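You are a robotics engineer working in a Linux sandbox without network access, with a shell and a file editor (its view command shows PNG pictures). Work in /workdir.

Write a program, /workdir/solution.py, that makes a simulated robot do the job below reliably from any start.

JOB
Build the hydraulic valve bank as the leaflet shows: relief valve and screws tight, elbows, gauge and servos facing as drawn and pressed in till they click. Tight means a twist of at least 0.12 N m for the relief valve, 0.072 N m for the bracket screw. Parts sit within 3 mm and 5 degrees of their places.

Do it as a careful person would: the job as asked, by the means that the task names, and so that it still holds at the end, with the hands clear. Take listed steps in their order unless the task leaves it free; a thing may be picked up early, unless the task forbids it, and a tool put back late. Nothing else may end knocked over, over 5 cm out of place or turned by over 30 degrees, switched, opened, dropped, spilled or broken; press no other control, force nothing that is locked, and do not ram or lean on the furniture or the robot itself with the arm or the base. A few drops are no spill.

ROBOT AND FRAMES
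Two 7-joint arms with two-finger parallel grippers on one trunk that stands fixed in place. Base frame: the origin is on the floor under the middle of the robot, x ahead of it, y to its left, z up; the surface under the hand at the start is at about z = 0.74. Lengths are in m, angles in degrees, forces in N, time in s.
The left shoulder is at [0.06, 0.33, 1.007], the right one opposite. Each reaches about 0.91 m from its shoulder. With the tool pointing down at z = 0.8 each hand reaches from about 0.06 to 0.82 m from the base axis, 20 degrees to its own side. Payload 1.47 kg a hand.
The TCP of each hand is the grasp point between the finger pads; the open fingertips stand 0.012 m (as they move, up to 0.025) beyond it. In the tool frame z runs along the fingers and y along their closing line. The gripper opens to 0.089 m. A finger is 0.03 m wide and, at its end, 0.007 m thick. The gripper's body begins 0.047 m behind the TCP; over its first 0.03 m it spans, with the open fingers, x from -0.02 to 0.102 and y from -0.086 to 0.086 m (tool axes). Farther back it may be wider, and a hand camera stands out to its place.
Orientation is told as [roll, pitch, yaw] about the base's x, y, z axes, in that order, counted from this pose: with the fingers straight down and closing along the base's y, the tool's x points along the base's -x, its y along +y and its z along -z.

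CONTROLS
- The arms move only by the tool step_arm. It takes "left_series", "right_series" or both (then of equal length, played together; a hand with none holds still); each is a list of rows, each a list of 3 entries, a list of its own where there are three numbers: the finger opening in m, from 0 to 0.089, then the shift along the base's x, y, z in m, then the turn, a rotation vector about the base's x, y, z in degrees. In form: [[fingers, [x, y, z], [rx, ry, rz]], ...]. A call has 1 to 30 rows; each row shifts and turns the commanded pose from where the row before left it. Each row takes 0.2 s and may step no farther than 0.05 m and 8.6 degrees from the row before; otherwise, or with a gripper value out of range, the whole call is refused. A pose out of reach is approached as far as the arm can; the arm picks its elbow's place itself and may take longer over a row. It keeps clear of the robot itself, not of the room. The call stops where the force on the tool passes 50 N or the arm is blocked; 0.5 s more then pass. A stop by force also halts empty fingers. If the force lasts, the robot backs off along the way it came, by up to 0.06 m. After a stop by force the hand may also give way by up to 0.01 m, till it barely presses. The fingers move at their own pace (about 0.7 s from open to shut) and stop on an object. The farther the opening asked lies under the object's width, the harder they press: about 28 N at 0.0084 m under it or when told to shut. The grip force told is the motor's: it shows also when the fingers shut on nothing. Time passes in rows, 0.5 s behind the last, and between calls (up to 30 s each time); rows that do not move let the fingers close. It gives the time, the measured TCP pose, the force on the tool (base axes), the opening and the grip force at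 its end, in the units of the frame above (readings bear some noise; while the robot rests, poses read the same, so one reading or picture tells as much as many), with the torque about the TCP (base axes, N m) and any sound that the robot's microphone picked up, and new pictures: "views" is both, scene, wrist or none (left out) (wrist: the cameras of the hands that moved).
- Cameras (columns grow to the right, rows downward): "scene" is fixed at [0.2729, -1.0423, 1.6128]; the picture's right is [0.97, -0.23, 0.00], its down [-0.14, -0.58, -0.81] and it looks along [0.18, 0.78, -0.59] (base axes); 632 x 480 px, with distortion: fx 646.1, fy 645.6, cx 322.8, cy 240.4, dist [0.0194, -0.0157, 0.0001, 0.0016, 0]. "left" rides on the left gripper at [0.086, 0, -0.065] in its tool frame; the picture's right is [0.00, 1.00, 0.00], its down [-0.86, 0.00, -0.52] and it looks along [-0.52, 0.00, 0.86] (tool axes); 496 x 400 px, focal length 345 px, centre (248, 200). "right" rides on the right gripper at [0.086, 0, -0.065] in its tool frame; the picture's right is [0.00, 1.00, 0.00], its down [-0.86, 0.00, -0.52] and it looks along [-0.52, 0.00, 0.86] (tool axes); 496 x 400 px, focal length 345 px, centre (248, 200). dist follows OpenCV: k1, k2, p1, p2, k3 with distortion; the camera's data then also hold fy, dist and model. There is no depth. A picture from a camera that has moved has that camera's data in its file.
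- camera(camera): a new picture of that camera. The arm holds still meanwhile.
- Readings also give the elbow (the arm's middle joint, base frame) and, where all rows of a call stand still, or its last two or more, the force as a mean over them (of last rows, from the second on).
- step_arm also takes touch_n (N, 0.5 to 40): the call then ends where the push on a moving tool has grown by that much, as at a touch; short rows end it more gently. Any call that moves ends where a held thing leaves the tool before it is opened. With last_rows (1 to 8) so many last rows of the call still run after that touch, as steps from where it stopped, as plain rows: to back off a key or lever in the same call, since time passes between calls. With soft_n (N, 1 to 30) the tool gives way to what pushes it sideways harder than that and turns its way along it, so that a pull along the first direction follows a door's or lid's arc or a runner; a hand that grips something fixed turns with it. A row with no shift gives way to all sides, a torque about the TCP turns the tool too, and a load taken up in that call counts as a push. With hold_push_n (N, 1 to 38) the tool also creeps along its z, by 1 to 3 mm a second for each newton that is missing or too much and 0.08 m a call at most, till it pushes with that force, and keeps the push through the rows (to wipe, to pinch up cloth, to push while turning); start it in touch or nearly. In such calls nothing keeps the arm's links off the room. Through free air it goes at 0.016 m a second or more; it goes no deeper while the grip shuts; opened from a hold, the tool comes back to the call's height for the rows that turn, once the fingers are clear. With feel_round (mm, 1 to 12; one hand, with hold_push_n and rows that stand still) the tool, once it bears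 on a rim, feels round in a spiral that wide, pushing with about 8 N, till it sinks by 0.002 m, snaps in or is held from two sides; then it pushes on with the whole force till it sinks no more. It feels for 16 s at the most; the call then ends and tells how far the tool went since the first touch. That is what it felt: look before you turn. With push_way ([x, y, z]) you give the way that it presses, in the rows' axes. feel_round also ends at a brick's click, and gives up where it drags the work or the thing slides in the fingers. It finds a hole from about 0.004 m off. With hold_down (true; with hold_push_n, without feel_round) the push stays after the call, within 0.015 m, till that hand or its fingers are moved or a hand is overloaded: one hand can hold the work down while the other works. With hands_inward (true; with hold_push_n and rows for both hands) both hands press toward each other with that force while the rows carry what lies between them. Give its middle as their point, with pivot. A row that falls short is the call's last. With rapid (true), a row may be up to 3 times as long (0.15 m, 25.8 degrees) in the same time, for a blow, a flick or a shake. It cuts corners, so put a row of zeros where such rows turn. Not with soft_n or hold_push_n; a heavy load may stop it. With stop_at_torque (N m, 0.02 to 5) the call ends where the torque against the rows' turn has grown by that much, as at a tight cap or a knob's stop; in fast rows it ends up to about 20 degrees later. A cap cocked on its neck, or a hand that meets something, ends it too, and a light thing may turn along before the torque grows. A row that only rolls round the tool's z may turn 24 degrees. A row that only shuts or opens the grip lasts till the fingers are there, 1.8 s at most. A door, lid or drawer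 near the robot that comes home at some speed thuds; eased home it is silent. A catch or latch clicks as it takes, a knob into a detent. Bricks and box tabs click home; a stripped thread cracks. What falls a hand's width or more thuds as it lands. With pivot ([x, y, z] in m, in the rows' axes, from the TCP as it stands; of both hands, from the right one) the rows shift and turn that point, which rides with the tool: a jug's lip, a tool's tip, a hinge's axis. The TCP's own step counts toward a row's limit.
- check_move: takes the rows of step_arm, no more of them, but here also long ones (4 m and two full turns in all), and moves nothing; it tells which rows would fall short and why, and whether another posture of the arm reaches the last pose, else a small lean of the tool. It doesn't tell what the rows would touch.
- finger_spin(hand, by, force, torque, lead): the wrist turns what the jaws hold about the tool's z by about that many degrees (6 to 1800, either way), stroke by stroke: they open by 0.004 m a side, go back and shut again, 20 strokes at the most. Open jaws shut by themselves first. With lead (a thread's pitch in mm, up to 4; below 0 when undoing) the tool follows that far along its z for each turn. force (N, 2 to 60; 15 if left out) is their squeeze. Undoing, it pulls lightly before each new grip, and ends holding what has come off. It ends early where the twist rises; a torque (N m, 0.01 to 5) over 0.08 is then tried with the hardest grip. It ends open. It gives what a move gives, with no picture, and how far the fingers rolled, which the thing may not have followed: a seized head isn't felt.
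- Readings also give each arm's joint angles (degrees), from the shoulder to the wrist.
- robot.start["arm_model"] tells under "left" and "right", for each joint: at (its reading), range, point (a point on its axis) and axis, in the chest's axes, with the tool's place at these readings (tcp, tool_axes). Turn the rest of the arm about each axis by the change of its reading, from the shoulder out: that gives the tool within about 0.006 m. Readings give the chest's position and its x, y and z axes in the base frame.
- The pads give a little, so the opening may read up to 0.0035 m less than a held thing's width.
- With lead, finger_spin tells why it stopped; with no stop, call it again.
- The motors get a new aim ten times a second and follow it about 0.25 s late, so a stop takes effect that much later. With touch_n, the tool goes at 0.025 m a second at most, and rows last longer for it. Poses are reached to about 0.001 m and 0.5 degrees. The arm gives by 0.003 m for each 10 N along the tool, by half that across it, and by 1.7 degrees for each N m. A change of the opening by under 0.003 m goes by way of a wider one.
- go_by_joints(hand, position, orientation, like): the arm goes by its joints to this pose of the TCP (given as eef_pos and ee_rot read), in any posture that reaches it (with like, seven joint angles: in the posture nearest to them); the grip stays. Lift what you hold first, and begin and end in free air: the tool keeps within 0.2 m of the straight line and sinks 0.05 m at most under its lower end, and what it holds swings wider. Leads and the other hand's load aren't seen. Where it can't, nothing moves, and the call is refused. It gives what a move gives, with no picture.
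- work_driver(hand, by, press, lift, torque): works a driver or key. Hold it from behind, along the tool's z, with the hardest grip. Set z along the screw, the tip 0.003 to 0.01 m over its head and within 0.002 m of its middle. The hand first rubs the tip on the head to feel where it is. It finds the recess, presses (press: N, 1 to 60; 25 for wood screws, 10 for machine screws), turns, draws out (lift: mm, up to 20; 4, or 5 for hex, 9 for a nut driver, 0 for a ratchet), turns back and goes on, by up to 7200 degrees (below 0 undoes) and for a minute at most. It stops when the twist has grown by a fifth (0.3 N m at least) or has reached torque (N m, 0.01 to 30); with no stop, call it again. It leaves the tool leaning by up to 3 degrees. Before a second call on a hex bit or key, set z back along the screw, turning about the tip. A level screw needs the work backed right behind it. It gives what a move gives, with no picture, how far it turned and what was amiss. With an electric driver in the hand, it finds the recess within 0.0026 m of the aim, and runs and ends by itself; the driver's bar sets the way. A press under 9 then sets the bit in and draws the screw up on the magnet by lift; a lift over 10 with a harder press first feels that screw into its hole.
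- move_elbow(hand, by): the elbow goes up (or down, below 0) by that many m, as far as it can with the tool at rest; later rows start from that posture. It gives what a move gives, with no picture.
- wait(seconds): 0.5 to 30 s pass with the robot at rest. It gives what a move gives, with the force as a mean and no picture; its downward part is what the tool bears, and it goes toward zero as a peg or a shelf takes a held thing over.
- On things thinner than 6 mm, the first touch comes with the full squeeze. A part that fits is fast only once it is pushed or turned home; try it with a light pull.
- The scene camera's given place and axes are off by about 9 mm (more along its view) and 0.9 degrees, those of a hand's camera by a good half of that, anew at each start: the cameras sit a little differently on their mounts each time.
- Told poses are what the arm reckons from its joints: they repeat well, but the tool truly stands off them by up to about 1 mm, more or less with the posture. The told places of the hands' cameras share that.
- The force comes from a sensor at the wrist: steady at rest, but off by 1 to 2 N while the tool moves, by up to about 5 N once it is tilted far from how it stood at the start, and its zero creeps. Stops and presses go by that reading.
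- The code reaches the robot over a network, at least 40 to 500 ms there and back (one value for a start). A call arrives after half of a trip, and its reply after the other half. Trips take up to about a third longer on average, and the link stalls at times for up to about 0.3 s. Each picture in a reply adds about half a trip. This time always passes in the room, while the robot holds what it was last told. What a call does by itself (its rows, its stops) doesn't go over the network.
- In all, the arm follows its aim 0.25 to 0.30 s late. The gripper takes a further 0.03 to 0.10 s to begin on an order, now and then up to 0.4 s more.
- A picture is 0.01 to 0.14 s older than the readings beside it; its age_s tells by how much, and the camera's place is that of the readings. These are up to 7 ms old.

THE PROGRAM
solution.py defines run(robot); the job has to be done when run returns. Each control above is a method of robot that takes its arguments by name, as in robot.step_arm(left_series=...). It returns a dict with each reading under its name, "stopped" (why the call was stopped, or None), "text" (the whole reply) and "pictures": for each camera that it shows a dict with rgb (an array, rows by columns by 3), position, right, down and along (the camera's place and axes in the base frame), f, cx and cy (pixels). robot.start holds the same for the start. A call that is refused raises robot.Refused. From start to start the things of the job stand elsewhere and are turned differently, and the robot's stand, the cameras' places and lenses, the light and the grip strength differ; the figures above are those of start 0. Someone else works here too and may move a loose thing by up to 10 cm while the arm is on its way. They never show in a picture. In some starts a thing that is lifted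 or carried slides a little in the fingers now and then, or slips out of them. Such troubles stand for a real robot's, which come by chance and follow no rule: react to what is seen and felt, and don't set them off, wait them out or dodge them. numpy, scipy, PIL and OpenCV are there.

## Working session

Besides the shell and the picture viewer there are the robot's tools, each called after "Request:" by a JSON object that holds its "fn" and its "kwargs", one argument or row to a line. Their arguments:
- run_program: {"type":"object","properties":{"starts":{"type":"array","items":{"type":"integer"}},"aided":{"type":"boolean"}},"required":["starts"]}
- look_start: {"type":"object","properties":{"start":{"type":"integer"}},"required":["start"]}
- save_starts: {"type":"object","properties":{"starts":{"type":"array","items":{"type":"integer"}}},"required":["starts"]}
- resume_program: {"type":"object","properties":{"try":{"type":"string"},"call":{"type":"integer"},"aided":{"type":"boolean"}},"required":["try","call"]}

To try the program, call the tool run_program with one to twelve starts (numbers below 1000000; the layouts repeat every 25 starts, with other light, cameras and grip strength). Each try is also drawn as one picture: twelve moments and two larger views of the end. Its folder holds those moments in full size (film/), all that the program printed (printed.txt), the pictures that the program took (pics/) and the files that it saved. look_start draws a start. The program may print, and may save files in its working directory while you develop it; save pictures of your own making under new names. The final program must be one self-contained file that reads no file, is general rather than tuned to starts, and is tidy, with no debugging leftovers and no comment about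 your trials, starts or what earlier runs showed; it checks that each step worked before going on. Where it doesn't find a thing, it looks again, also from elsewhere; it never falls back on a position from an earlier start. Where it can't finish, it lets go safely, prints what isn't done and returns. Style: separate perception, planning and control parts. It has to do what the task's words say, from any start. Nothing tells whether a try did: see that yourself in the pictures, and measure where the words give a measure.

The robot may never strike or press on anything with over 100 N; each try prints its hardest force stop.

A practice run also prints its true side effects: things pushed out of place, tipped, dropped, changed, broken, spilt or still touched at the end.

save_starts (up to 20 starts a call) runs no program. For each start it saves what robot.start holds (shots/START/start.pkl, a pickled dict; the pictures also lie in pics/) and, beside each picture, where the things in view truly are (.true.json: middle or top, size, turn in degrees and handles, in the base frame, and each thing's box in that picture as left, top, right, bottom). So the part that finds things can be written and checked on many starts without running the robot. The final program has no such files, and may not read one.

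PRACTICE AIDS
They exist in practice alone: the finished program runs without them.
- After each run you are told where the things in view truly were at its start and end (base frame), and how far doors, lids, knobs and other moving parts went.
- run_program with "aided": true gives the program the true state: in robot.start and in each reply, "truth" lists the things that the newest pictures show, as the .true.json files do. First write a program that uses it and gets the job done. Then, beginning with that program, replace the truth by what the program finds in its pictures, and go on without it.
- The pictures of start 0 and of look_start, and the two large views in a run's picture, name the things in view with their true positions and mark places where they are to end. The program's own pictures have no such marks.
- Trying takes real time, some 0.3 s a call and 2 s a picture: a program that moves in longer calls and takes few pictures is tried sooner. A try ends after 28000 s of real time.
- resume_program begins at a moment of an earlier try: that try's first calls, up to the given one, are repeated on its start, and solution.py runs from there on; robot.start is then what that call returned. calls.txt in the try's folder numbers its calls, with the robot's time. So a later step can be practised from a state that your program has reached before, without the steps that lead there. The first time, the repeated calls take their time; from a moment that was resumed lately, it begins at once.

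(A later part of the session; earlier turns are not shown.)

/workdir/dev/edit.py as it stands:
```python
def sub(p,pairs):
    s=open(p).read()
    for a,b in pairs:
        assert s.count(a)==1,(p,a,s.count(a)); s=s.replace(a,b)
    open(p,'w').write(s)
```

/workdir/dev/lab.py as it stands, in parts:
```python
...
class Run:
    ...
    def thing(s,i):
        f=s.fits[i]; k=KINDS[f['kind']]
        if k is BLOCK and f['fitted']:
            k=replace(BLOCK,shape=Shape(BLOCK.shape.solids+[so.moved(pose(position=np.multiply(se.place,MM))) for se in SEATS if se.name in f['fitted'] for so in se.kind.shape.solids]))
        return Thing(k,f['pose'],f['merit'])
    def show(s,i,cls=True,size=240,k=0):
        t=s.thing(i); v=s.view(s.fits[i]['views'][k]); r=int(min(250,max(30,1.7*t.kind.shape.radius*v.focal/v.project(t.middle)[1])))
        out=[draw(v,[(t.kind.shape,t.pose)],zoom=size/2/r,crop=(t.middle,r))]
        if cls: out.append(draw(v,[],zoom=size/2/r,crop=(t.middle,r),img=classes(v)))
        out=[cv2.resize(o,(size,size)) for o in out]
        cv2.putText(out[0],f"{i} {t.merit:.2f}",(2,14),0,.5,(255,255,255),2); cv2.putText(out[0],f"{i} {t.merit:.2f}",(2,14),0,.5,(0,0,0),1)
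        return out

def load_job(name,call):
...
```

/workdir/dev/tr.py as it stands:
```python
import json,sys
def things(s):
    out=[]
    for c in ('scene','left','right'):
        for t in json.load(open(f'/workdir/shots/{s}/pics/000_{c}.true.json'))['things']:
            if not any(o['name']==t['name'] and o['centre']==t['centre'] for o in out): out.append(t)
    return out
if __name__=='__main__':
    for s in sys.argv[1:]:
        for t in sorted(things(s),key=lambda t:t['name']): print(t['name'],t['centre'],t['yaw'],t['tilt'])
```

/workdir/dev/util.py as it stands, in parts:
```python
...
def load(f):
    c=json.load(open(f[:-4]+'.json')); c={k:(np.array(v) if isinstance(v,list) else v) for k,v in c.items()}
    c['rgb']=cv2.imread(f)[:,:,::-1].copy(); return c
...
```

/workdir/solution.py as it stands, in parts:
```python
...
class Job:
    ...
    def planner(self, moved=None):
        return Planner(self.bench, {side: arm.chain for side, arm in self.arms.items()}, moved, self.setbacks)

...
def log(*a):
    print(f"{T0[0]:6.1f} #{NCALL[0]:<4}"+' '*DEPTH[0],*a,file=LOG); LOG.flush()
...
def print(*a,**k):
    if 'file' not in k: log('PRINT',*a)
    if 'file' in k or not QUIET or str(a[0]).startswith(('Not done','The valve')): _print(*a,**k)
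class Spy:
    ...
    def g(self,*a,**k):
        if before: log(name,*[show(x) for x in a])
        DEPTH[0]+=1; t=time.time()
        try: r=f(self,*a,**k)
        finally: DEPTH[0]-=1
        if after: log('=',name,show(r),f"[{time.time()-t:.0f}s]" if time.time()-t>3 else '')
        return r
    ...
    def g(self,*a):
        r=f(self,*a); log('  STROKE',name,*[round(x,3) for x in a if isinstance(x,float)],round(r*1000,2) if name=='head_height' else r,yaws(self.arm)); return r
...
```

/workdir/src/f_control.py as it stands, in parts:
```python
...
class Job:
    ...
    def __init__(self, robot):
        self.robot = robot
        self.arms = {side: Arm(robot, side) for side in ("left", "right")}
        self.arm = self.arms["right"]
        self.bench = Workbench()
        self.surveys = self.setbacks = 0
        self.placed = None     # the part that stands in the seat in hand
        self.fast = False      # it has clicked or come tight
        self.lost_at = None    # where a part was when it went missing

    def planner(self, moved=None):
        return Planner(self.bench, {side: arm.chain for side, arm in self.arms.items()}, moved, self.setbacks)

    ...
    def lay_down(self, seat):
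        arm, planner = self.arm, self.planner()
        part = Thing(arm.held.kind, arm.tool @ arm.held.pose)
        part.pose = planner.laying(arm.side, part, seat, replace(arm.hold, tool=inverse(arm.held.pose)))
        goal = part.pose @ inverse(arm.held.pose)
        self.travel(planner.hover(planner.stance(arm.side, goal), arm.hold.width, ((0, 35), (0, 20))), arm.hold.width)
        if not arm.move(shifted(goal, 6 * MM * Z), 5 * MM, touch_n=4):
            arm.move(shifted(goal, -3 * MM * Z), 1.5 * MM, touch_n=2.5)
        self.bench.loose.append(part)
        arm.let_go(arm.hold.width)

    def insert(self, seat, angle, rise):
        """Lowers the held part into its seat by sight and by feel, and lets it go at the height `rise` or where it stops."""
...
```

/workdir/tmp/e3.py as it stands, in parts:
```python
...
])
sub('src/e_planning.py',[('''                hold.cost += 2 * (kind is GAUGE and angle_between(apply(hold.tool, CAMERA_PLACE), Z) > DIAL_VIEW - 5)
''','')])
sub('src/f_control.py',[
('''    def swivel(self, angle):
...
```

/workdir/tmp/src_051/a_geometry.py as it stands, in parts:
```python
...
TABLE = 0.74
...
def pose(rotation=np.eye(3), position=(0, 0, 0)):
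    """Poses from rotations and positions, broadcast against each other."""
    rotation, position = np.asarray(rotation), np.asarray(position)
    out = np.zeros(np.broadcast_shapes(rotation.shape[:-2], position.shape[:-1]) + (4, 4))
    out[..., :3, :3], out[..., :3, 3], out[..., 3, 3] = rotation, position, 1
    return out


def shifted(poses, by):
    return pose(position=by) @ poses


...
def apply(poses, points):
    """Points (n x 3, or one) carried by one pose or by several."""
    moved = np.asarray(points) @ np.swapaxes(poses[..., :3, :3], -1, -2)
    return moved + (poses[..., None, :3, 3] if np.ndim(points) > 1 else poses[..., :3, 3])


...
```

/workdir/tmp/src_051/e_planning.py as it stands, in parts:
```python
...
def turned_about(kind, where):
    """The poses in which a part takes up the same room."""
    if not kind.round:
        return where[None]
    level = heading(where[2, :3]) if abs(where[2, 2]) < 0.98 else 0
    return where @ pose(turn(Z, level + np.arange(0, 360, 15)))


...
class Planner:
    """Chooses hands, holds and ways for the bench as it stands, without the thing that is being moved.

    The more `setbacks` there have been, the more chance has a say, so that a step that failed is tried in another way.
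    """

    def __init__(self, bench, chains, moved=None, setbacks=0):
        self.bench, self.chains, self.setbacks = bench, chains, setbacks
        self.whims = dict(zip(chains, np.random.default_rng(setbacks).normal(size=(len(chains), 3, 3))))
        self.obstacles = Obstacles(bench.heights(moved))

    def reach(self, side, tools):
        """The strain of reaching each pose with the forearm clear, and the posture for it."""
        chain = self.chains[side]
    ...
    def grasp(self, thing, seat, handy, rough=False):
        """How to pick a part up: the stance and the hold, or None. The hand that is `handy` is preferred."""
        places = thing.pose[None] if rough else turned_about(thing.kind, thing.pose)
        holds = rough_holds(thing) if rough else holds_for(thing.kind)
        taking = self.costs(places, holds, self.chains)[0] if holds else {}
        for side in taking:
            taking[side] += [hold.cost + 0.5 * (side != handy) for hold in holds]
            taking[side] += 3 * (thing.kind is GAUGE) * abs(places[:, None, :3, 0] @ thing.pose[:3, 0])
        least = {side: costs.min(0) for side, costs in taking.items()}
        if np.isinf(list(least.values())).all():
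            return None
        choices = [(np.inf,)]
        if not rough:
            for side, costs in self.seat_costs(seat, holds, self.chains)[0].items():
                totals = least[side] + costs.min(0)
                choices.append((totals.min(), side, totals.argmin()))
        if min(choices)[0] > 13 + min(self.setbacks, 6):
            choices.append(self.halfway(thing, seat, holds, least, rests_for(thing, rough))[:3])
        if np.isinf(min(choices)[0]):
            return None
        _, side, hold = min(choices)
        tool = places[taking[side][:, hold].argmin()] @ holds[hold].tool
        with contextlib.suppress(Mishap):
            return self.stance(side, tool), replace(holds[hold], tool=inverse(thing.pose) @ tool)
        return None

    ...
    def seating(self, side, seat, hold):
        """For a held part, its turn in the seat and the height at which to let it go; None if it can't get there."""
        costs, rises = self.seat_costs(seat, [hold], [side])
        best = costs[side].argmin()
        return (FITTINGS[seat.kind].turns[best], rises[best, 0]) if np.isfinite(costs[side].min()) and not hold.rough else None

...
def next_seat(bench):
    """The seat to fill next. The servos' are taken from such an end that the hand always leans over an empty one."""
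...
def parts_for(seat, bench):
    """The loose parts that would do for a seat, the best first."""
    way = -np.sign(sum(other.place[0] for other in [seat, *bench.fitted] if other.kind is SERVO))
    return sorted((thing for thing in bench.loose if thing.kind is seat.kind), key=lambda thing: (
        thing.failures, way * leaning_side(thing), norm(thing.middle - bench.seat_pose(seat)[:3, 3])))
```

```bash
cd /workdir && cat src/b_models.py && cat dev/debug.py
```

```text
# ======================================================================================
# Models of the things
# ======================================================================================

NOTHING, BENCH, WOOD, BRASS, ORANGE, RED, BLUE, PURPLE, GREEN, DARK, PALE, GREY, STEEL, MIRROR = range(-1, 13)


class Solid:
    """A convex outline (counter-clockwise) drawn out along the z of `axes`."""

    def __init__(self, outline, heights, colour, axes=np.eye(3)):
        n = len(outline)
        here, after = np.arange(n), np.roll(np.arange(n), -1)
        corners = np.array([[x, y, z] for z in heights for x, y in outline]) * MM
        normals = np.vstack([unit(np.cross(corners[after] - corners[here], Z)), -Z, Z])
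        self.offsets = (normals * corners[np.r_[here, 0, n]]).sum(1)
        self.corners, self.normals, self.colour = corners @ axes.T, normals @ axes.T, colour
        self.ends = self.corners[np.c_[np.r_[here, here + n, after], np.r_[after, after + n, after + n]]]
        self.sides = self.normals[np.c_[np.r_[here, here, here], np.r_[here * 0 + n, here * 0 + n + 1, after]]]

    def moved(self, where):
        solid, rotation = copy.copy(self), where[:3, :3].T
        solid.corners, solid.ends = apply(where, self.corners), self.ends @ rotation + where[:3, 3]
        solid.normals, solid.sides = self.normals @ rotation, self.sides @ rotation
        solid.offsets = self.offsets + solid.normals @ where[:3, 3]
        return solid


def box(xs, ys, zs, colour, axes=np.eye(3)):
    (x0, x1), (y0, y1) = sorted(xs), sorted(ys)
    return Solid([(x0, y0), (x1, y0), (x1, y1), (x0, y1)], zs, colour, axes)


def rod(radius, zs, colour, at=(0, 0), axes=np.eye(3)):
    angles = np.radians(np.arange(0, 360, 22.5))
    return Solid(np.c_[np.cos(angles), np.sin(angles)] * radius * 1.013 + at, zs, colour, axes)


class Shape:
    """A body made of solids, each of one colour."""

    def __init__(self, solids):
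        self.solids = solids
        most = max(len(s.offsets) for s in solids)
        self.normals = np.array([np.resize(s.normals, (most, 3)) for s in solids], np.float32)
        self.offsets = np.array([np.resize(s.offsets, most) for s in solids], np.float32)
        self.colours = np.array([s.colour for s in solids])
        self.corners = np.vstack([s.corners for s in solids])
        self.ends = np.vstack([s.ends for s in solids])
        self.sides = np.vstack([s.sides for s in solids])
        self.middle = (self.corners.min(0) + self.corners.max(0)) / 2
        self.radius = norm(self.corners - self.middle).max()

    def cast(self, origin, rays):
        """How far along each ray the body is met, and in which colour."""
        if len(rays) * self.offsets.size > 1e6:
            return tuple(map(np.concatenate, zip(*(self.cast(origin, half) for half in np.array_split(rays, 2)))))
        gaps = (self.offsets - self.normals @ origin).T.astype(np.float32)[..., None]
        slopes = np.swapaxes(self.normals, 0, 1) @ rays.T.astype(np.float32) + np.float32(1e-12)
        with np.errstate(divide="ignore", invalid="ignore"):
            steps = gaps / slopes
        enter = np.where(slopes < 0, steps, 0).max(0)
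        enter[enter >= np.where(slopes < 0, np.inf, steps).min(0)] = np.inf
        depth = enter.min(0)
        return depth, np.where(np.isfinite(depth), self.colours[enter.argmin(0)], NOTHING)

    def depth_inside(self, points):
        """How deep points lie in the body; below 0 outside it."""
        return (self.offsets - np.tensordot(np.float32(points), self.normals, (-1, -1))).min(-1).max(-1)

    def skin(self, spacing):
        """Points spread over the whole surface."""
        grid = np.stack(np.meshgrid(*map(np.arange, self.corners.min(0), self.corners.max(0), [spacing] * 3)), -1).reshape(-1, 1, 3)
        depths = self.offsets - np.tensordot(grid[:, 0], self.normals, (-1, -1))
        point, solid = np.nonzero(abs(depths.min(2)) < spacing / 2)
        face = depths[point, solid].argmin(1)
        faces = grid[point, 0] + self.normals[solid, face] * depths[point, solid, face, None]
        points = np.vstack([self.corners, self.edge_points(spacing)[0], faces])
        points = points[abs(self.depth_inside(points)) < 0.1 * MM]
        return points[np.unique(np.round(points / spacing * 1.5), axis=0, return_index=True)[1]]

    def edge_points(self, spacing, chosen=slice(None)):
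        """Points spread along the edges, and the edges' directions there."""
        start, run = self.ends[chosen, 0], self.ends[chosen, 1] - self.ends[chosen, 0]
        counts = np.maximum(1, np.round(norm(run) / spacing)).astype(int)
        edge = np.repeat(np.arange(len(counts)), counts)
        part = (np.arange(len(edge)) - (np.cumsum(counts) - counts)[edge] + 0.5) / counts[edge]
        return start[edge] + part[:, None] * run[edge], unit(run)[edge]

    def outline(self, eye, spacing):
        """Points on the edges that are turned toward `eye`."""
        return self.edge_points(spacing, ((self.sides * (eye - self.ends[:, :1])).sum(2) > 0).any(1))


@dataclass(eq=False)
class Kind:
    """A kind of thing. Its z axis points up when it is fitted."""
    name: str
    shape: Shape
    colour: int                  # the colour that it is spotted by,
    mark: tuple                  # where the patch of that colour is, and its radius
    rests: tuple = ((0, 0, 1),)  # its directions that may point up when it lies on the bench
    round: bool = False
    floors: tuple = (0,)         # heights over the bench that it may lie at


ALONG_Y = turn(X, -90)
BLOCK_TOP = 21.3
POSTS = ((-67, 50), (67, 50))
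BORES = ((-36, 38), (0, 38), (36, 38))

BLOCK = Kind("valve block", Shape([
    box((-80, 80), (-14, 60.3), (-BLOCK_TOP, -0.3), MIRROR), box((-80, 80), (-14, 60.3), (-0.3, 0), PALE),
    *[solid for x, colour in ((-61, RED), (61, BLUE)) for solid in (
        rod(10.9, (0, 0.05), colour, (x, 0)), rod(6.4, (0, 0.1), PALE, (x, 0)), rod(3.3, (0, 0.15), DARK, (x, 0)))],
    *[rod(5.1, (0, 32), MIRROR, at) for at in POSTS],
    *[rod(5.3, (0, 0.1), DARK, at) for at in BORES],
    rod(4.4, (0, 0.1), DARK, (21, 0)), rod(3.4, (0, 0.1), DARK, (-21, 0)),
    *[rod(3.5, (60.3, 71), BRASS, (x + side, 11.4), ALONG_Y) for x, _ in BORES for side in (-7, 7)]]),
    BLUE, (61, 0, 0, 10))

STAND = Kind("tool stand", Shape([
    box((-57, 140), (-33, 33), (0, 70), MIRROR), rod(11, (90, 126), BRASS), rod(14, (126, 195), BRASS),
    box((68, 98), (-15, 30), (70, 116), MIRROR), box((64, 102), (-21, 21), (116, 225), GREEN)]),
    BRASS, (0, 0, 155, 14))

PLATE = Kind("servo plate", Shape([
    box((-44.4, 44.4), (-23.6, -16.4), (0, 4), GREEN), box((-44.4, 44.4), (15.6, 23.6), (0, 4), GREEN),
    box((-27.6, -8.2), (-23.6, 23.6), (0, 4), GREEN), box((8.2, 27.6), (-23.6, 23.6), (0, 4), GREEN),
    Solid([(44.4, -23.6), (52, -23.6), (77.5, -8.8), (77.5, 23.6), (44.4, 23.6)], (0, 4), GREEN),
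    Solid([(-44.4, 23.6), (-77.5, 23.6), (-77.5, -8.8), (-52, -23.6), (-44.4, -23.6)], (0, 4), GREEN),
    *[rod(3.2, (4, 4.1), MIRROR, (x, 4.1)) for x, _ in POSTS]]),
    GREEN, (0, 3, 4, 40), floors=(14, 4))

PLATE_REST = (box((-58, 58), (-42, 42), (0, 14), WOOD), box((-41, 41), (-42, 42), (0, 5), WOOD))  # its ribs, and its floor

SERVO = Kind("servo", Shape([
    box((-7.25, 7.25), (-14.6, 14.6), (-8.2, 21), DARK), box((-7.25, 7.25), (-21, 21), (0, 2.1), DARK),
    box((-7.4, 7.4), (-14.75, 14.75), (6.8, 14.8), PURPLE),
    rod(2.7, (-14, -8.2), BRASS, (0, -7.1)), rod(4.2, (21, 21.2), PALE, (0, -7.1))]),
    PURPLE, (0, 0, 10.8, 10), ((1, 0, 0), (-1, 0, 0), (0, -5.8, 19), (0, 0, -1), (0, 0, 1)))

SERVO_MARKS = Shape([box((-7.25, 7.25), (-14.6, 14.6), (-8.2, 21), MIRROR), *SERVO.shape.solids[3:]])
SERVO_DOT = np.array([0, -7.1, 21.2])

RED_ELBOW, BLUE_ELBOW = (Kind(name + " elbow", Shape([
    rod(2.8, (-10, 0), BRASS), box((-5.9, 5.9), (-5.9, 5.9), (0, 9.5), BRASS), box((-5.9, 5.9), (-5.9, 5.9), (9.5, 18), colour),
    rod(4.2, (-12, -5.9), BRASS, (0, -11.7), ALONG_Y), rod(5.4, (-15, -12), colour, (0, -11.7), ALONG_Y)]),
    colour, (0, -3, 13, 7), ((1, 0, 0), (-1, 0, 0), (0, -1, 0), (0, 0, -1))) for name, colour in (("red", RED), ("blue", BLUE)))

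GAUGE = Kind("gauge", Shape([
    rod(2.8, (-9, 0), BRASS), rod(5, (0, 7), BRASS), rod(13.8, (7, 19), STEEL), rod(12.5, (19, 19.1), PALE)]),
    PALE, (0, 0, 16, 12), ((0, 0, 1), (0, 0, -1), (1, 0, 0)), round=True)

RELIEF = Kind("relief valve", Shape([rod(3.8, (-8, 0), BRASS), rod(6.3, (0, 8), BRASS), rod(11.2, (8, 20), DARK)]),
              DARK, (0, 0, 14, 11), ((0, 0, 1), (0, 0, -1), (1, 0, 0), (16, 0, 7.4)), round=True)

SPOOL = Kind("spool", Shape([rod(4.8, (-16, 0), BRASS), rod(7.3, (0, 10.5), BRASS), rod(3, (10.5, 16.2), BRASS)]),
             BRASS, (0, 0, 2, 8), ((0, 0, 1), (16, 0, 2.5)), round=True)

COUPLING = Kind("coupling", Shape([rod(7.4, (0, 16.5), ORANGE), rod(3, (-0.05, 16.55), MIRROR)]),
                ORANGE, (0, 0, 8, 8), ((0, 0, 1), (1, 0, 0)), round=True)

SCREW = Kind("bracket screw", Shape([rod(2.4, (-12, 0), GREY), rod(4.5, (0, 4), GREY)]),
             GREY, (0, 0, 1, 4), ((0, 0, 1), (0, 0, -1), (12, 0, 2.1)), round=True)

PARTS = (PLATE, SERVO, RED_ELBOW, BLUE_ELBOW, COUPLING, RELIEF, GAUGE, SPOOL, SCREW)
NEEDLE = -138.6


@dataclass(eq=False)
class Seat:
    """A place on the block, in mm, and the kind of part that belongs there."""
    name: str
    kind: Kind
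    place: tuple


def row(kind, y, z):
    return [Seat(f"{kind.name} {n + 1}", kind, (x, y, z)) for n, (x, _) in enumerate(BORES)]


PLATE_TOP = 36.8
SEATS = (
    Seat("relief valve", RELIEF, (21, 0, 0)), *row(SPOOL, 38, 0), *row(COUPLING, 38, 10.5),
    Seat("blue elbow", BLUE_ELBOW, (61, 0, 0)), Seat("red elbow", RED_ELBOW, (-61, 0, 0)), Seat("gauge", GAUGE, (-21, 0, 0)),
    Seat("servo plate", PLATE, (0, 45.8, PLATE_TOP - 4)),
    *[Seat(f"bracket screw {n + 1}", SCREW, (x, y, PLATE_TOP)) for n, (x, y) in enumerate(POSTS)],
    *row(SERVO, 45.2, PLATE_TOP))

CAMERA_PLACE = np.array([0.086, 0, -0.065])
CAMERA_PITCH = 31.13
CAMERA_AXES = turn(Y, -CAMERA_PITCH) @ turn(Z, 90)
FINGER_HALF_WIDTH = 15.7


def finger_reach(gap):
    """How far the fingertips stand beyond the TCP at this opening."""
    return np.sqrt(0.055 ** 2 - (gap / 2 - 0.009) ** 2) - 0.0305


def finger_solids(gap):
    """Tip, shank, knuckle and links of each finger."""
    g, tip, width = gap / 2 / MM, finger_reach(gap) / MM, (-FINGER_HALF_WIDTH, FINGER_HALF_WIDTH)
    solids = []
    for s in (-1, 1):
        link = [(s * y, z) for y, z in ((g + 2, tip - 42), (8, -47), (8, -70), (g + 44, -70), (g + 44, -48), (g + 17, tip - 36))]
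        solids += [box(width, (s * g, s * (g + 7)), (tip - 12, tip), DARK),
                   box(width, (s * g, s * (g + 13)), (tip - 42, tip - 11), DARK),
                   box((-18, 18), (s * (g + 2), s * (g + 19)), (tip - 54, tip - 30), DARK),
                   Solid(cv2.convexHull(np.float32(link))[:, 0], (-16, 16), DARK, np.array([Y, Z, X]).T)]
    return solids


HAND_BODY = Shape([
    Solid([(-21, -47), (-26, -80), (-39, -110), (-39, -160), (39, -160), (39, -110), (27, -47)], (-55, 55), PALE, turn(X, 90)),
    box((-59, -30), (-25, 25), (-127, -83), DARK),
    Solid([(30, -115), (30, -135), (104, -112), (116, -88), (82, -62), (68, -80)], (-18, 18), DARK, turn(X, 90)),
    rod(41, (-290, -160), PALE)])

# ---------------------------------------------------------------- debug hooks
import pickle, time, traceback, sys
np.set_printoptions(precision=1,suppress=True,linewidth=200)
LOG=open('log.txt','w'); T0=[0.0]; DEPTH=[0]; TRUTH={}; NCALL=[0]; NPIC=[0]; VIEWS=[]; FITS=[]; JOB=[None]; R0=time.time()
NAMES={'valve block':'valve block','servo plate':'servo plate','servo':'valve servo','red elbow':'red elbow','blue elbow':'blue elbow','gauge':'pressure gauge','relief valve':'relief valve','spool':'valve spool','coupling':'shaft coupling','bracket screw':'bracket screw'}
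def log(*a):
    print(f"{T0[0]:6.1f} #{NCALL[0]:<4}"+' '*DEPTH[0],*a,file=LOG); LOG.flush()
_print=print
def print(*a,**k):
    if 'file' not in k: log('PRINT',*a)
    if 'file' in k or not QUIET or str(a[0]).startswith(('Not done','The valve')): _print(*a,**k)
class Spy:
    def __init__(s,robot): s.r=robot; s.start=robot.start; s.Refused=robot.Refused
    def __getattr__(s,name):
        def call(**k):
            try: r=getattr(s.r,name)(**k)
            except s.Refused as e: log('REFUSED',name,str(e)[:200]); raise
            NPIC[0]+=name=='camera'; NCALL[0]+=1; T0[0]=r.get('time_s',T0[0])
            if r.get('truth') and name=='camera': TRUTH['now']=r['truth']
            side=k.get('hand') or ('left' if 'left_series' in k else 'right')
            extra=[l[:110] for l in r.get('text','').split('\n') if l and not l.startswith(('left','right','chest','time_s','truth'))]
            if name=='camera' and 'heard' in r.get('text',''): log(' . camera heard',r['text'].partition('heard')[2][:30])
            if name!='camera' and (VERBOSE or extra or any(o in k for o in ('touch_n','torque','hold_push_n')) or (k.get('stop_at_torque',0)>.06)):
                opts={a:b for a,b in k.items() if a not in ('left_series','right_series','hand','position','orientation','like')}
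                log(' .',name[:4],opts or '',np.array(r[side+'_eef_pos'])*1000,'f',np.array(r[side+'_force']),f"tz{r[side+'_wrist_torque'][2]} gap{r[side+'_finger_gap']*1000:.1f} g{r[side+'_gripper_force']} j7 {r[side+'_joint angles'][6]}",'|'.join(extra).replace('the force on the tool changed by as much as was asked','TOUCH'))
            return r
        return call
def err(t,where=None):
    where=t.pose if where is None else where
    c=apply(where,t.kind.shape.middle)
    tr=[x for x in TRUTH.get('now',[]) if x['name']==NAMES.get(t.kind.name)]
    s=f"{t.kind.name} m{t.merit:.2f} {where[:3,3]*1000} yaw{heading(where[:3,0]):.1f} up{np.round(where[2,:3]*100).astype(int)}"
    if tr and t.kind.name!='valve block':
        x=min(tr,key=lambda x:norm(c-x['centre'])); s+=f" e{(c-x['centre'])*1000} tyaw{x['yaw']} tilt{x['tilt']}"
    elif tr:
        x=tr[0]; s+=f" e{(apply(where,np.array([0,28.5,0])*MM)-x['centre'])[:2]*1000} tyaw{x['yaw']}"
    return s
def show(v):
    if isinstance(v,Thing): return err(v)
    if isinstance(v,Seat): return v.name
    if isinstance(v,Kind): return v.name
    if isinstance(v,Stance): return f"{v.side} {v.tool[:3,3]*1000} tilt{angle_between(v.tool[:3,2],-Z):.0f} q{np.round(v.joints).astype(int)}"
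    if isinstance(v,Hold): return f"hold w{v.width*1000:.0f} slant{angle_between(v.tool[:3,2],-Z):.0f} {inverse(v.tool)[:3,3]*1000}"+' ROUGH'*v.rough
    if isinstance(v,View): return f"v{v.n}"
    if isinstance(v,(list,tuple)): return '('+', '.join(show(x) for x in v)+')'
    if isinstance(v,(float,np.floating)): return f"{v:.4g}"
    if isinstance(v,np.ndarray) and v.shape==(4,4): return f"{v[:3,3]*1000} up{np.round(v[2,:3]*100).astype(int)}"
    return str(v)[:60]
def trace(cls,name,before=True,after=False):
    f=getattr(cls,name)
    def g(self,*a,**k):
        if before: log(name,*[show(x) for x in a])
        DEPTH[0]+=1; t=time.time()
        try: r=f(self,*a,**k)
        finally: DEPTH[0]-=1
        if after: log('=',name,show(r),f"[{time.time()-t:.0f}s]" if time.time()-t>3 else '')
        return r
    setattr(cls,name,g)
for n in 'survey examine look_for look_for_block fetch drag lay_down insert check fasten fill park'.split(): trace(Job,n)
trace(Job,'travel'); trace(Job,'find_placed',False,True); trace(Workbench,'search',False,True)
for n in 'grasp dragging seating laying last_grip squaring'.split(): trace(Planner,n,False,True)
_picture=Arm.picture
def picture(self):
    v=_picture(self); v.n=NCALL[0]
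    VIEWS.append(dict(n=v.n,side=self.side,tool=v.tool,gap=v.gap,axes=v.told_axes,f=v.focal,c=v.centre,truth=TRUTH.get('now'),k=NPIC[0]))
    return v
Arm.picture=picture
def note_fit(tag,thing,views,where=None):
    FITS.append(dict(tag=tag,kind=thing.kind.name,pose=thing.pose if where is None else where,merit=thing.merit,views=[v.n for v in views],fitted=[s.name for s in JOB[0].bench.fitted]))
    log('~',tag,len(FITS)-1,show(views[:4]),err(thing,where))
_follow=follow
def follow(thing,views,*a,**k):
    r=_follow(thing,views,*a,**k)
    if len(a)>1 and a[1]==(1,0.5): return r
    note_fit('follow',r,views); 
    d=inverse(thing.pose)@r.pose; log('     moved',(r.pose-thing.pose)[:3,3]*1000,np.degrees(rotvec(r.pose[:3,:3]@thing.pose[:3,:3].T))) if thing.kind.name!='valve block' else 0
    return r
_held=find_held
def find_held(part,view):
    r=_held(part,view); log('     HELD',('SLID' if norm(r[:3,3]-part.pose[:3,3])>1e-5 else 'kept'),err(Thing(part.kind,view.tool@r)).split('up')[1]); return r
_seated=find_seated
def find_seated(kind,where,views):
    r=_seated(kind,where,views); note_fit('seated',r,views); log('     off',(inverse(where)@r.pose)[:3,3]*1000); return r
_fit_at=fit_at
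def fit_at(kind,spot,views,*a):
    r=_fit_at(kind,spot,views,*a)
    if r.merit>0.3: note_fit('fit',r,views)
    return r
def yaws(arm):
    if 'truth' not in arm.robot.start: return ''
    arm.robot.camera(camera=arm.side)
    t=[x for x in TRUTH['now'] if x['name'] in ('bracket screw','relief valve') and norm(np.array(x['centre'][:2])-arm.tool[:2,3])<0.01]
    b=[x for x in TRUTH['now'] if x['name']=='valve block']
    return (int(wrap(t[0]['yaw']-b[0]['yaw'])),t[0]['centre'][2],b[0]['yaw']) if t and b else None
def hook(cls,name):
    f=cls.__dict__[name]
    def g(self,*a):
        r=f(self,*a); log('  STROKE',name,*[round(x,3) for x in a if isinstance(x,float)],round(r*1000,2) if name=='head_height' else r,yaws(self.arm)); return r
    setattr(cls,name,g)
for c,n in ((Screwing,'resists'),(Screwing,'spin'),(Screwing,'__init__'),(LowScrewing,'resists'),(LowScrewing,'head_height')): hook(c,n)
_init=Job.__init__
def init(self,robot): _init(self,robot); JOB[0]=self
Job.__init__=init
_run=run
QUIET=True; VERBOSE=False
# ---- checkpoints
import io, zlib, base64
STATES={}; RESUME=None
SHARED={f'k{i}':k for i,k in enumerate(PARTS+(BLOCK,STAND))}|{f's{i}':s for i,s in enumerate(SEATS)}
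CLASSES={c.__name__:c for c in (Thing,Hold,Camera,Workbench,Arm,Chain,Kind,Shape,Solid,Job)}
class Pk(pickle.Pickler):
    def persistent_id(s,o):
        if isinstance(o,Spy): return 'robot'
        if isinstance(o,Kind) and o.name=='valve block': return 'k9'
        if isinstance(o,type) and o.__name__ in CLASSES: return 'c'+o.__name__
        if isinstance(o,(Kind,Seat)): return next(n for n,x in SHARED.items() if x is o)
def freeze(job):
    b=io.BytesIO(); Pk(b,2).dump(job); return zlib.compress(b.getvalue())
def thaw(data,robot):
    class Un(pickle.Unpickler):
        def persistent_load(s,n): return robot if n=='robot' else CLASSES[n[1:]] if n[0]=='c' else SHARED[n]
    job=Un(io.BytesIO(zlib.decompress(data))).load(); done,job.bench.fitted=job.bench.fitted,[]
    for seat in done: job.bench.fit(seat)
    job.__dict__.setdefault('setbacks',0)
    return job
_step=Job.step
def step(self,seat):
    try: STATES[NCALL[0]]=freeze(self)
    except Exception as e: log('nofreeze',repr(e)[:100])
    _step(self,seat)
Job.step=step
def run(robot):
    spy=Spy(robot)
    try:
        if RESUME:
            NCALL[0]=RESUME[0]; job=JOB[0]=thaw(base64.b85decode(RESUME[1]),spy)
            for a in job.arms.values(): a.note(robot.start,True)
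            try: resumed(job)
            finally: job.leave()
        else: _run(spy)
    except Exception: log(traceback.format_exc()); _print(traceback.format_exc()[-600:])
    finally:
        j=JOB[0]; log('END real',time.time()-R0,'cpu',time.process_time(),'MB',__import__('resource').getrusage(0).ru_maxrss//1024)
        pickle.dump(dict(npic=NPIC[0],views=VIEWS,fits=FITS,states=STATES,cams={s:(a.camera.mount,a.camera.bench) for s,a in j.arms.items()},outline=j.bench.outline,furniture=j.bench.furniture),open('log.pkl','wb'))
UNTIL=16
def resumed(job):
    while len(job.bench.fitted)<UNTIL and job.fill(next_seat(job.bench)): pass
```

```bash
cd /workdir && sed -n 278,289p src/e_planning.py && cat > tmp/e.py <<'EOF'
import sys; sys.path.insert(0,'dev')
from edit import sub
sub('src/e_planning.py',[
('''    The more `setbacks` there have been, the more chance has a say, so that a step that failed is tried in another way.
''','''    The more `setbacks` there have been, the more chance has a say, so that a step that failed is tried in another way.
    The more `detours` a part has made over the bench, the more awkward a hold will do to take it straight to its seat.
'''),
('''        self.bench, self.chains, self.setbacks = bench, chains, setbacks
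        self.whims = dict(zip(chains, np.random.default_rng(setbacks).normal(size=(len(chains), 3, 3))))
''','''        self.bench, self.chains, self.setbacks, self.detours = bench, chains, setbacks + max(0, detours - 1), detours
        self.whims = dict(zip(chains, np.random.default_rng(self.setbacks).normal(size=(len(chains), 3, 3))))
'''),
('''        places = thing.pose[None] if rough else turned_about(thing.kind, thing.pose)
''','''        thing = replace(thing, pose=shifted(thing.pose, max(0, TABLE - apply(thing.pose, thing.kind.shape.corners)[:, 2].min()) * Z))
        places = thing.pose[None] if rough else turned_about(thing.kind, thing.pose)
'''),
('''> 13 + min(self.setbacks, 6):''','''> 13 + min(self.setbacks, 6) + 4 * self.detours:'''),
])
sub('src/f_control.py',[
('self.surveys = self.setbacks = 0','self.surveys = self.setbacks = self.detours = 0'),
('moved, self.setbacks)','moved, self.setbacks, self.detours)'),
('''        self.bench.loose.append(part)
        arm.let_go''','''        self.bench.loose.append(part)
        self.detours += 1
        arm.let_go'''),
('''        self.setbacks = 0
''','''        self.setbacks = self.detours = 0
'''),
])
sub('dev/debug.py',[("job.__dict__.setdefault('setbacks',0)","job.__dict__.setdefault('setbacks',0); job.__dict__.setdefault('detours',0)")])
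EOF
python tmp/e.py; grep -n "def __init__(self, bench" src/e_planning.py; cat dev/resume.py; bash dev/lg2.sh 051_119 0 99999 | grep -n "fill\|lay_down" | head -30
```

```text
class Planner:
    """Chooses hands, holds and ways for the bench as it stands, without the thing that is being moved.

    The more `setbacks` there have been, the more chance has a say, so that a step that failed is tried in another way.
    """

    def __init__(self, bench, chains, moved=None, setbacks=0):
        self.bench, self.chains, self.setbacks = bench, chains, setbacks
        self.whims = dict(zip(chains, np.random.default_rng(setbacks).normal(size=(len(chains), 3, 3))))
        self.obstacles = Obstacles(bench.heights(moved))

286:    def __init__(self, bench, chains, moved=None, setbacks=0):
# python dev/resume.py 025_7 CALL [extra lines]  -> builds solution.py resuming at the last checkpoint <= CALL
import sys,pickle,base64,subprocess
D=pickle.load(open(f"/workdir/runs/{sys.argv[1].replace('_','_start')}/log.pkl",'rb'))['states']
n=max(k for k in D if k<=int(sys.argv[2])); print('resume at call',n)
open('/workdir/tmp/state.py','w').write(f"RESUME=({n},{base64.b85encode(D[n])!r})\n")
subprocess.run([sys.executable,'/workdir/dev/build.py','/workdir/tmp/state.py']+sys.argv[3:])
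2:67 #56 fill relief valve
15:256 #158 fill spool 1
23:293 #178 fill spool 2
31:328 #199 fill spool 3
47:408 #248 fill coupling 1
55:441 #269 fill coupling 2
66:491 #297 fill coupling 3
78:556 #338 fill blue elbow
85:602 #356 lay_down blue elbow
93:659 #377 lay_down blue elbow
101:713 #395 lay_down blue elbow
109:766 #414 lay_down blue elbow
117:817 #432 lay_down blue elbow
125:871 #451 lay_down blue elbow
133:926 #470 lay_down blue elbow
141:982 #488 lay_down blue elbow
```

```bash
cd /workdir && sed -i 's/def __init__(self, bench, chains, moved=None, setbacks=0):/def __init__(self, bench, chains, moved=None, setbacks=0, detours=0):/' src/e_planning.py && python dev/build.py "MOST_STEPS=28" && cat tmp/p5.py && cat > tmp/p6.py <<'EOF'
import sys,time; sys.path.insert(0,'/workdir/dev')
from lab import *
import solution as S
for call in map(int,sys.argv[2:]):
    job=load_job(sys.argv[1],call)
    seat=S.next_seat(job.bench); parts=S.parts_for(seat,job.bench)
    print(call,seat.name,[p.sure for p in parts],job.arm.held)
    if parts and parts[0].sure and not job.arm.held:
        pl=job.planner(parts[0]); h=pl.halfway
        def hw(*a): 
            r=h(*a); print(' halfway',r[:3]); return r
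        pl.halfway=hw
        t=time.time(); g=pl.grasp(parts[0],seat,job.arm.side); print(S.show(g),time.time()-t)
        print(' seating',pl.seating(g[0].side,seat,g[1]))
EOF
python - <<'EOF'
import pickle
print(sorted(k for k in pickle.load(open('/workdir/runs/051_start119/log.pkl','rb'))['states'] if 338<=k<430))
EOF
```

```text
2354 lines
exec(open('dev/lab.py').read())
for call in map(int,sys.argv[2:]):
    job=load_job(sys.argv[1],call)
    seat=next_seat(job.bench); part=parts_for(seat,job.bench)[0]; print(call,seat.name,part.pose[:3].round(3).tolist(), job.setbacks, part.failures)
    pl=job.planner(part); holds=holds_for(part.kind)
    sc=pl.seat_costs(seat,holds,pl.chains)[0]
    def direct(where):
        tk=pl.costs(where[None],holds,pl.chains)[0]; out=[]
        for side in sc:
            tot=tk[side][0]+sc[side].min(0)+[h.cost for h in holds]
            for i in np.argsort(tot)[:2]:
                h=holds[i]; out.append(f"{side} {i} sl{angle_between(h.tool[:3,2],-Z):.0f} take{tk[side][0,i]:.1f} seat{sc[side][:,i].min():.1f} hold{h.cost:.1f}")
        return out
    print('  now',direct(part.pose))
    ideal=resting(part.kind,[(-1,0,0)],30); ideal=ideal[np.argmin([norm(rotvec(w[:3,:3]@part.pose[:3,:3].T)) for w in ideal])]
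    ideal[:2,3]=part.pose[:2,3]; print('  ideal',ideal[2,3],direct(ideal))
    for dz in (-.5,.5,1): print('  dz',dz,direct(shifted(part.pose,dz*MM*Z))[2])
[338, 346, 356, 361, 368, 377, 382, 387, 395, 400, 405, 414, 419, 424]
```

```bash
cd /workdir && sed -i "1,3d" tmp/p6.py && sed -i "1i exec(open('dev/lab.py').read())\nimport time" tmp/p6.py && sed -i 's/S\.show(g)/(g[0].side, g[1].width, angle_between(g[1].tool[:3,2],-Z))/; s/S\.//g' tmp/p6.py && sed -i 's/    seat=next_seat/    job.detours=0; seat=next_seat/' tmp/p6.py && python tmp/p6.py 051_119 368 387 405
```

```text
368 blue elbow [np.True_] None
('right', 0.0209, np.float64(24.99999999999999)) 8.123091459274292
 seating (np.int64(0), np.float64(0.005))
387 blue elbow [np.True_] None
('right', 0.0209, np.float64(25.000000000000004)) 7.292276859283447
 seating (np.int64(0), np.float64(0.005))
405 blue elbow [np.True_] None
('right', 0.0209, np.float64(24.99999999999999)) 7.662639141082764
 seating (np.int64(0), np.float64(0.005))
```

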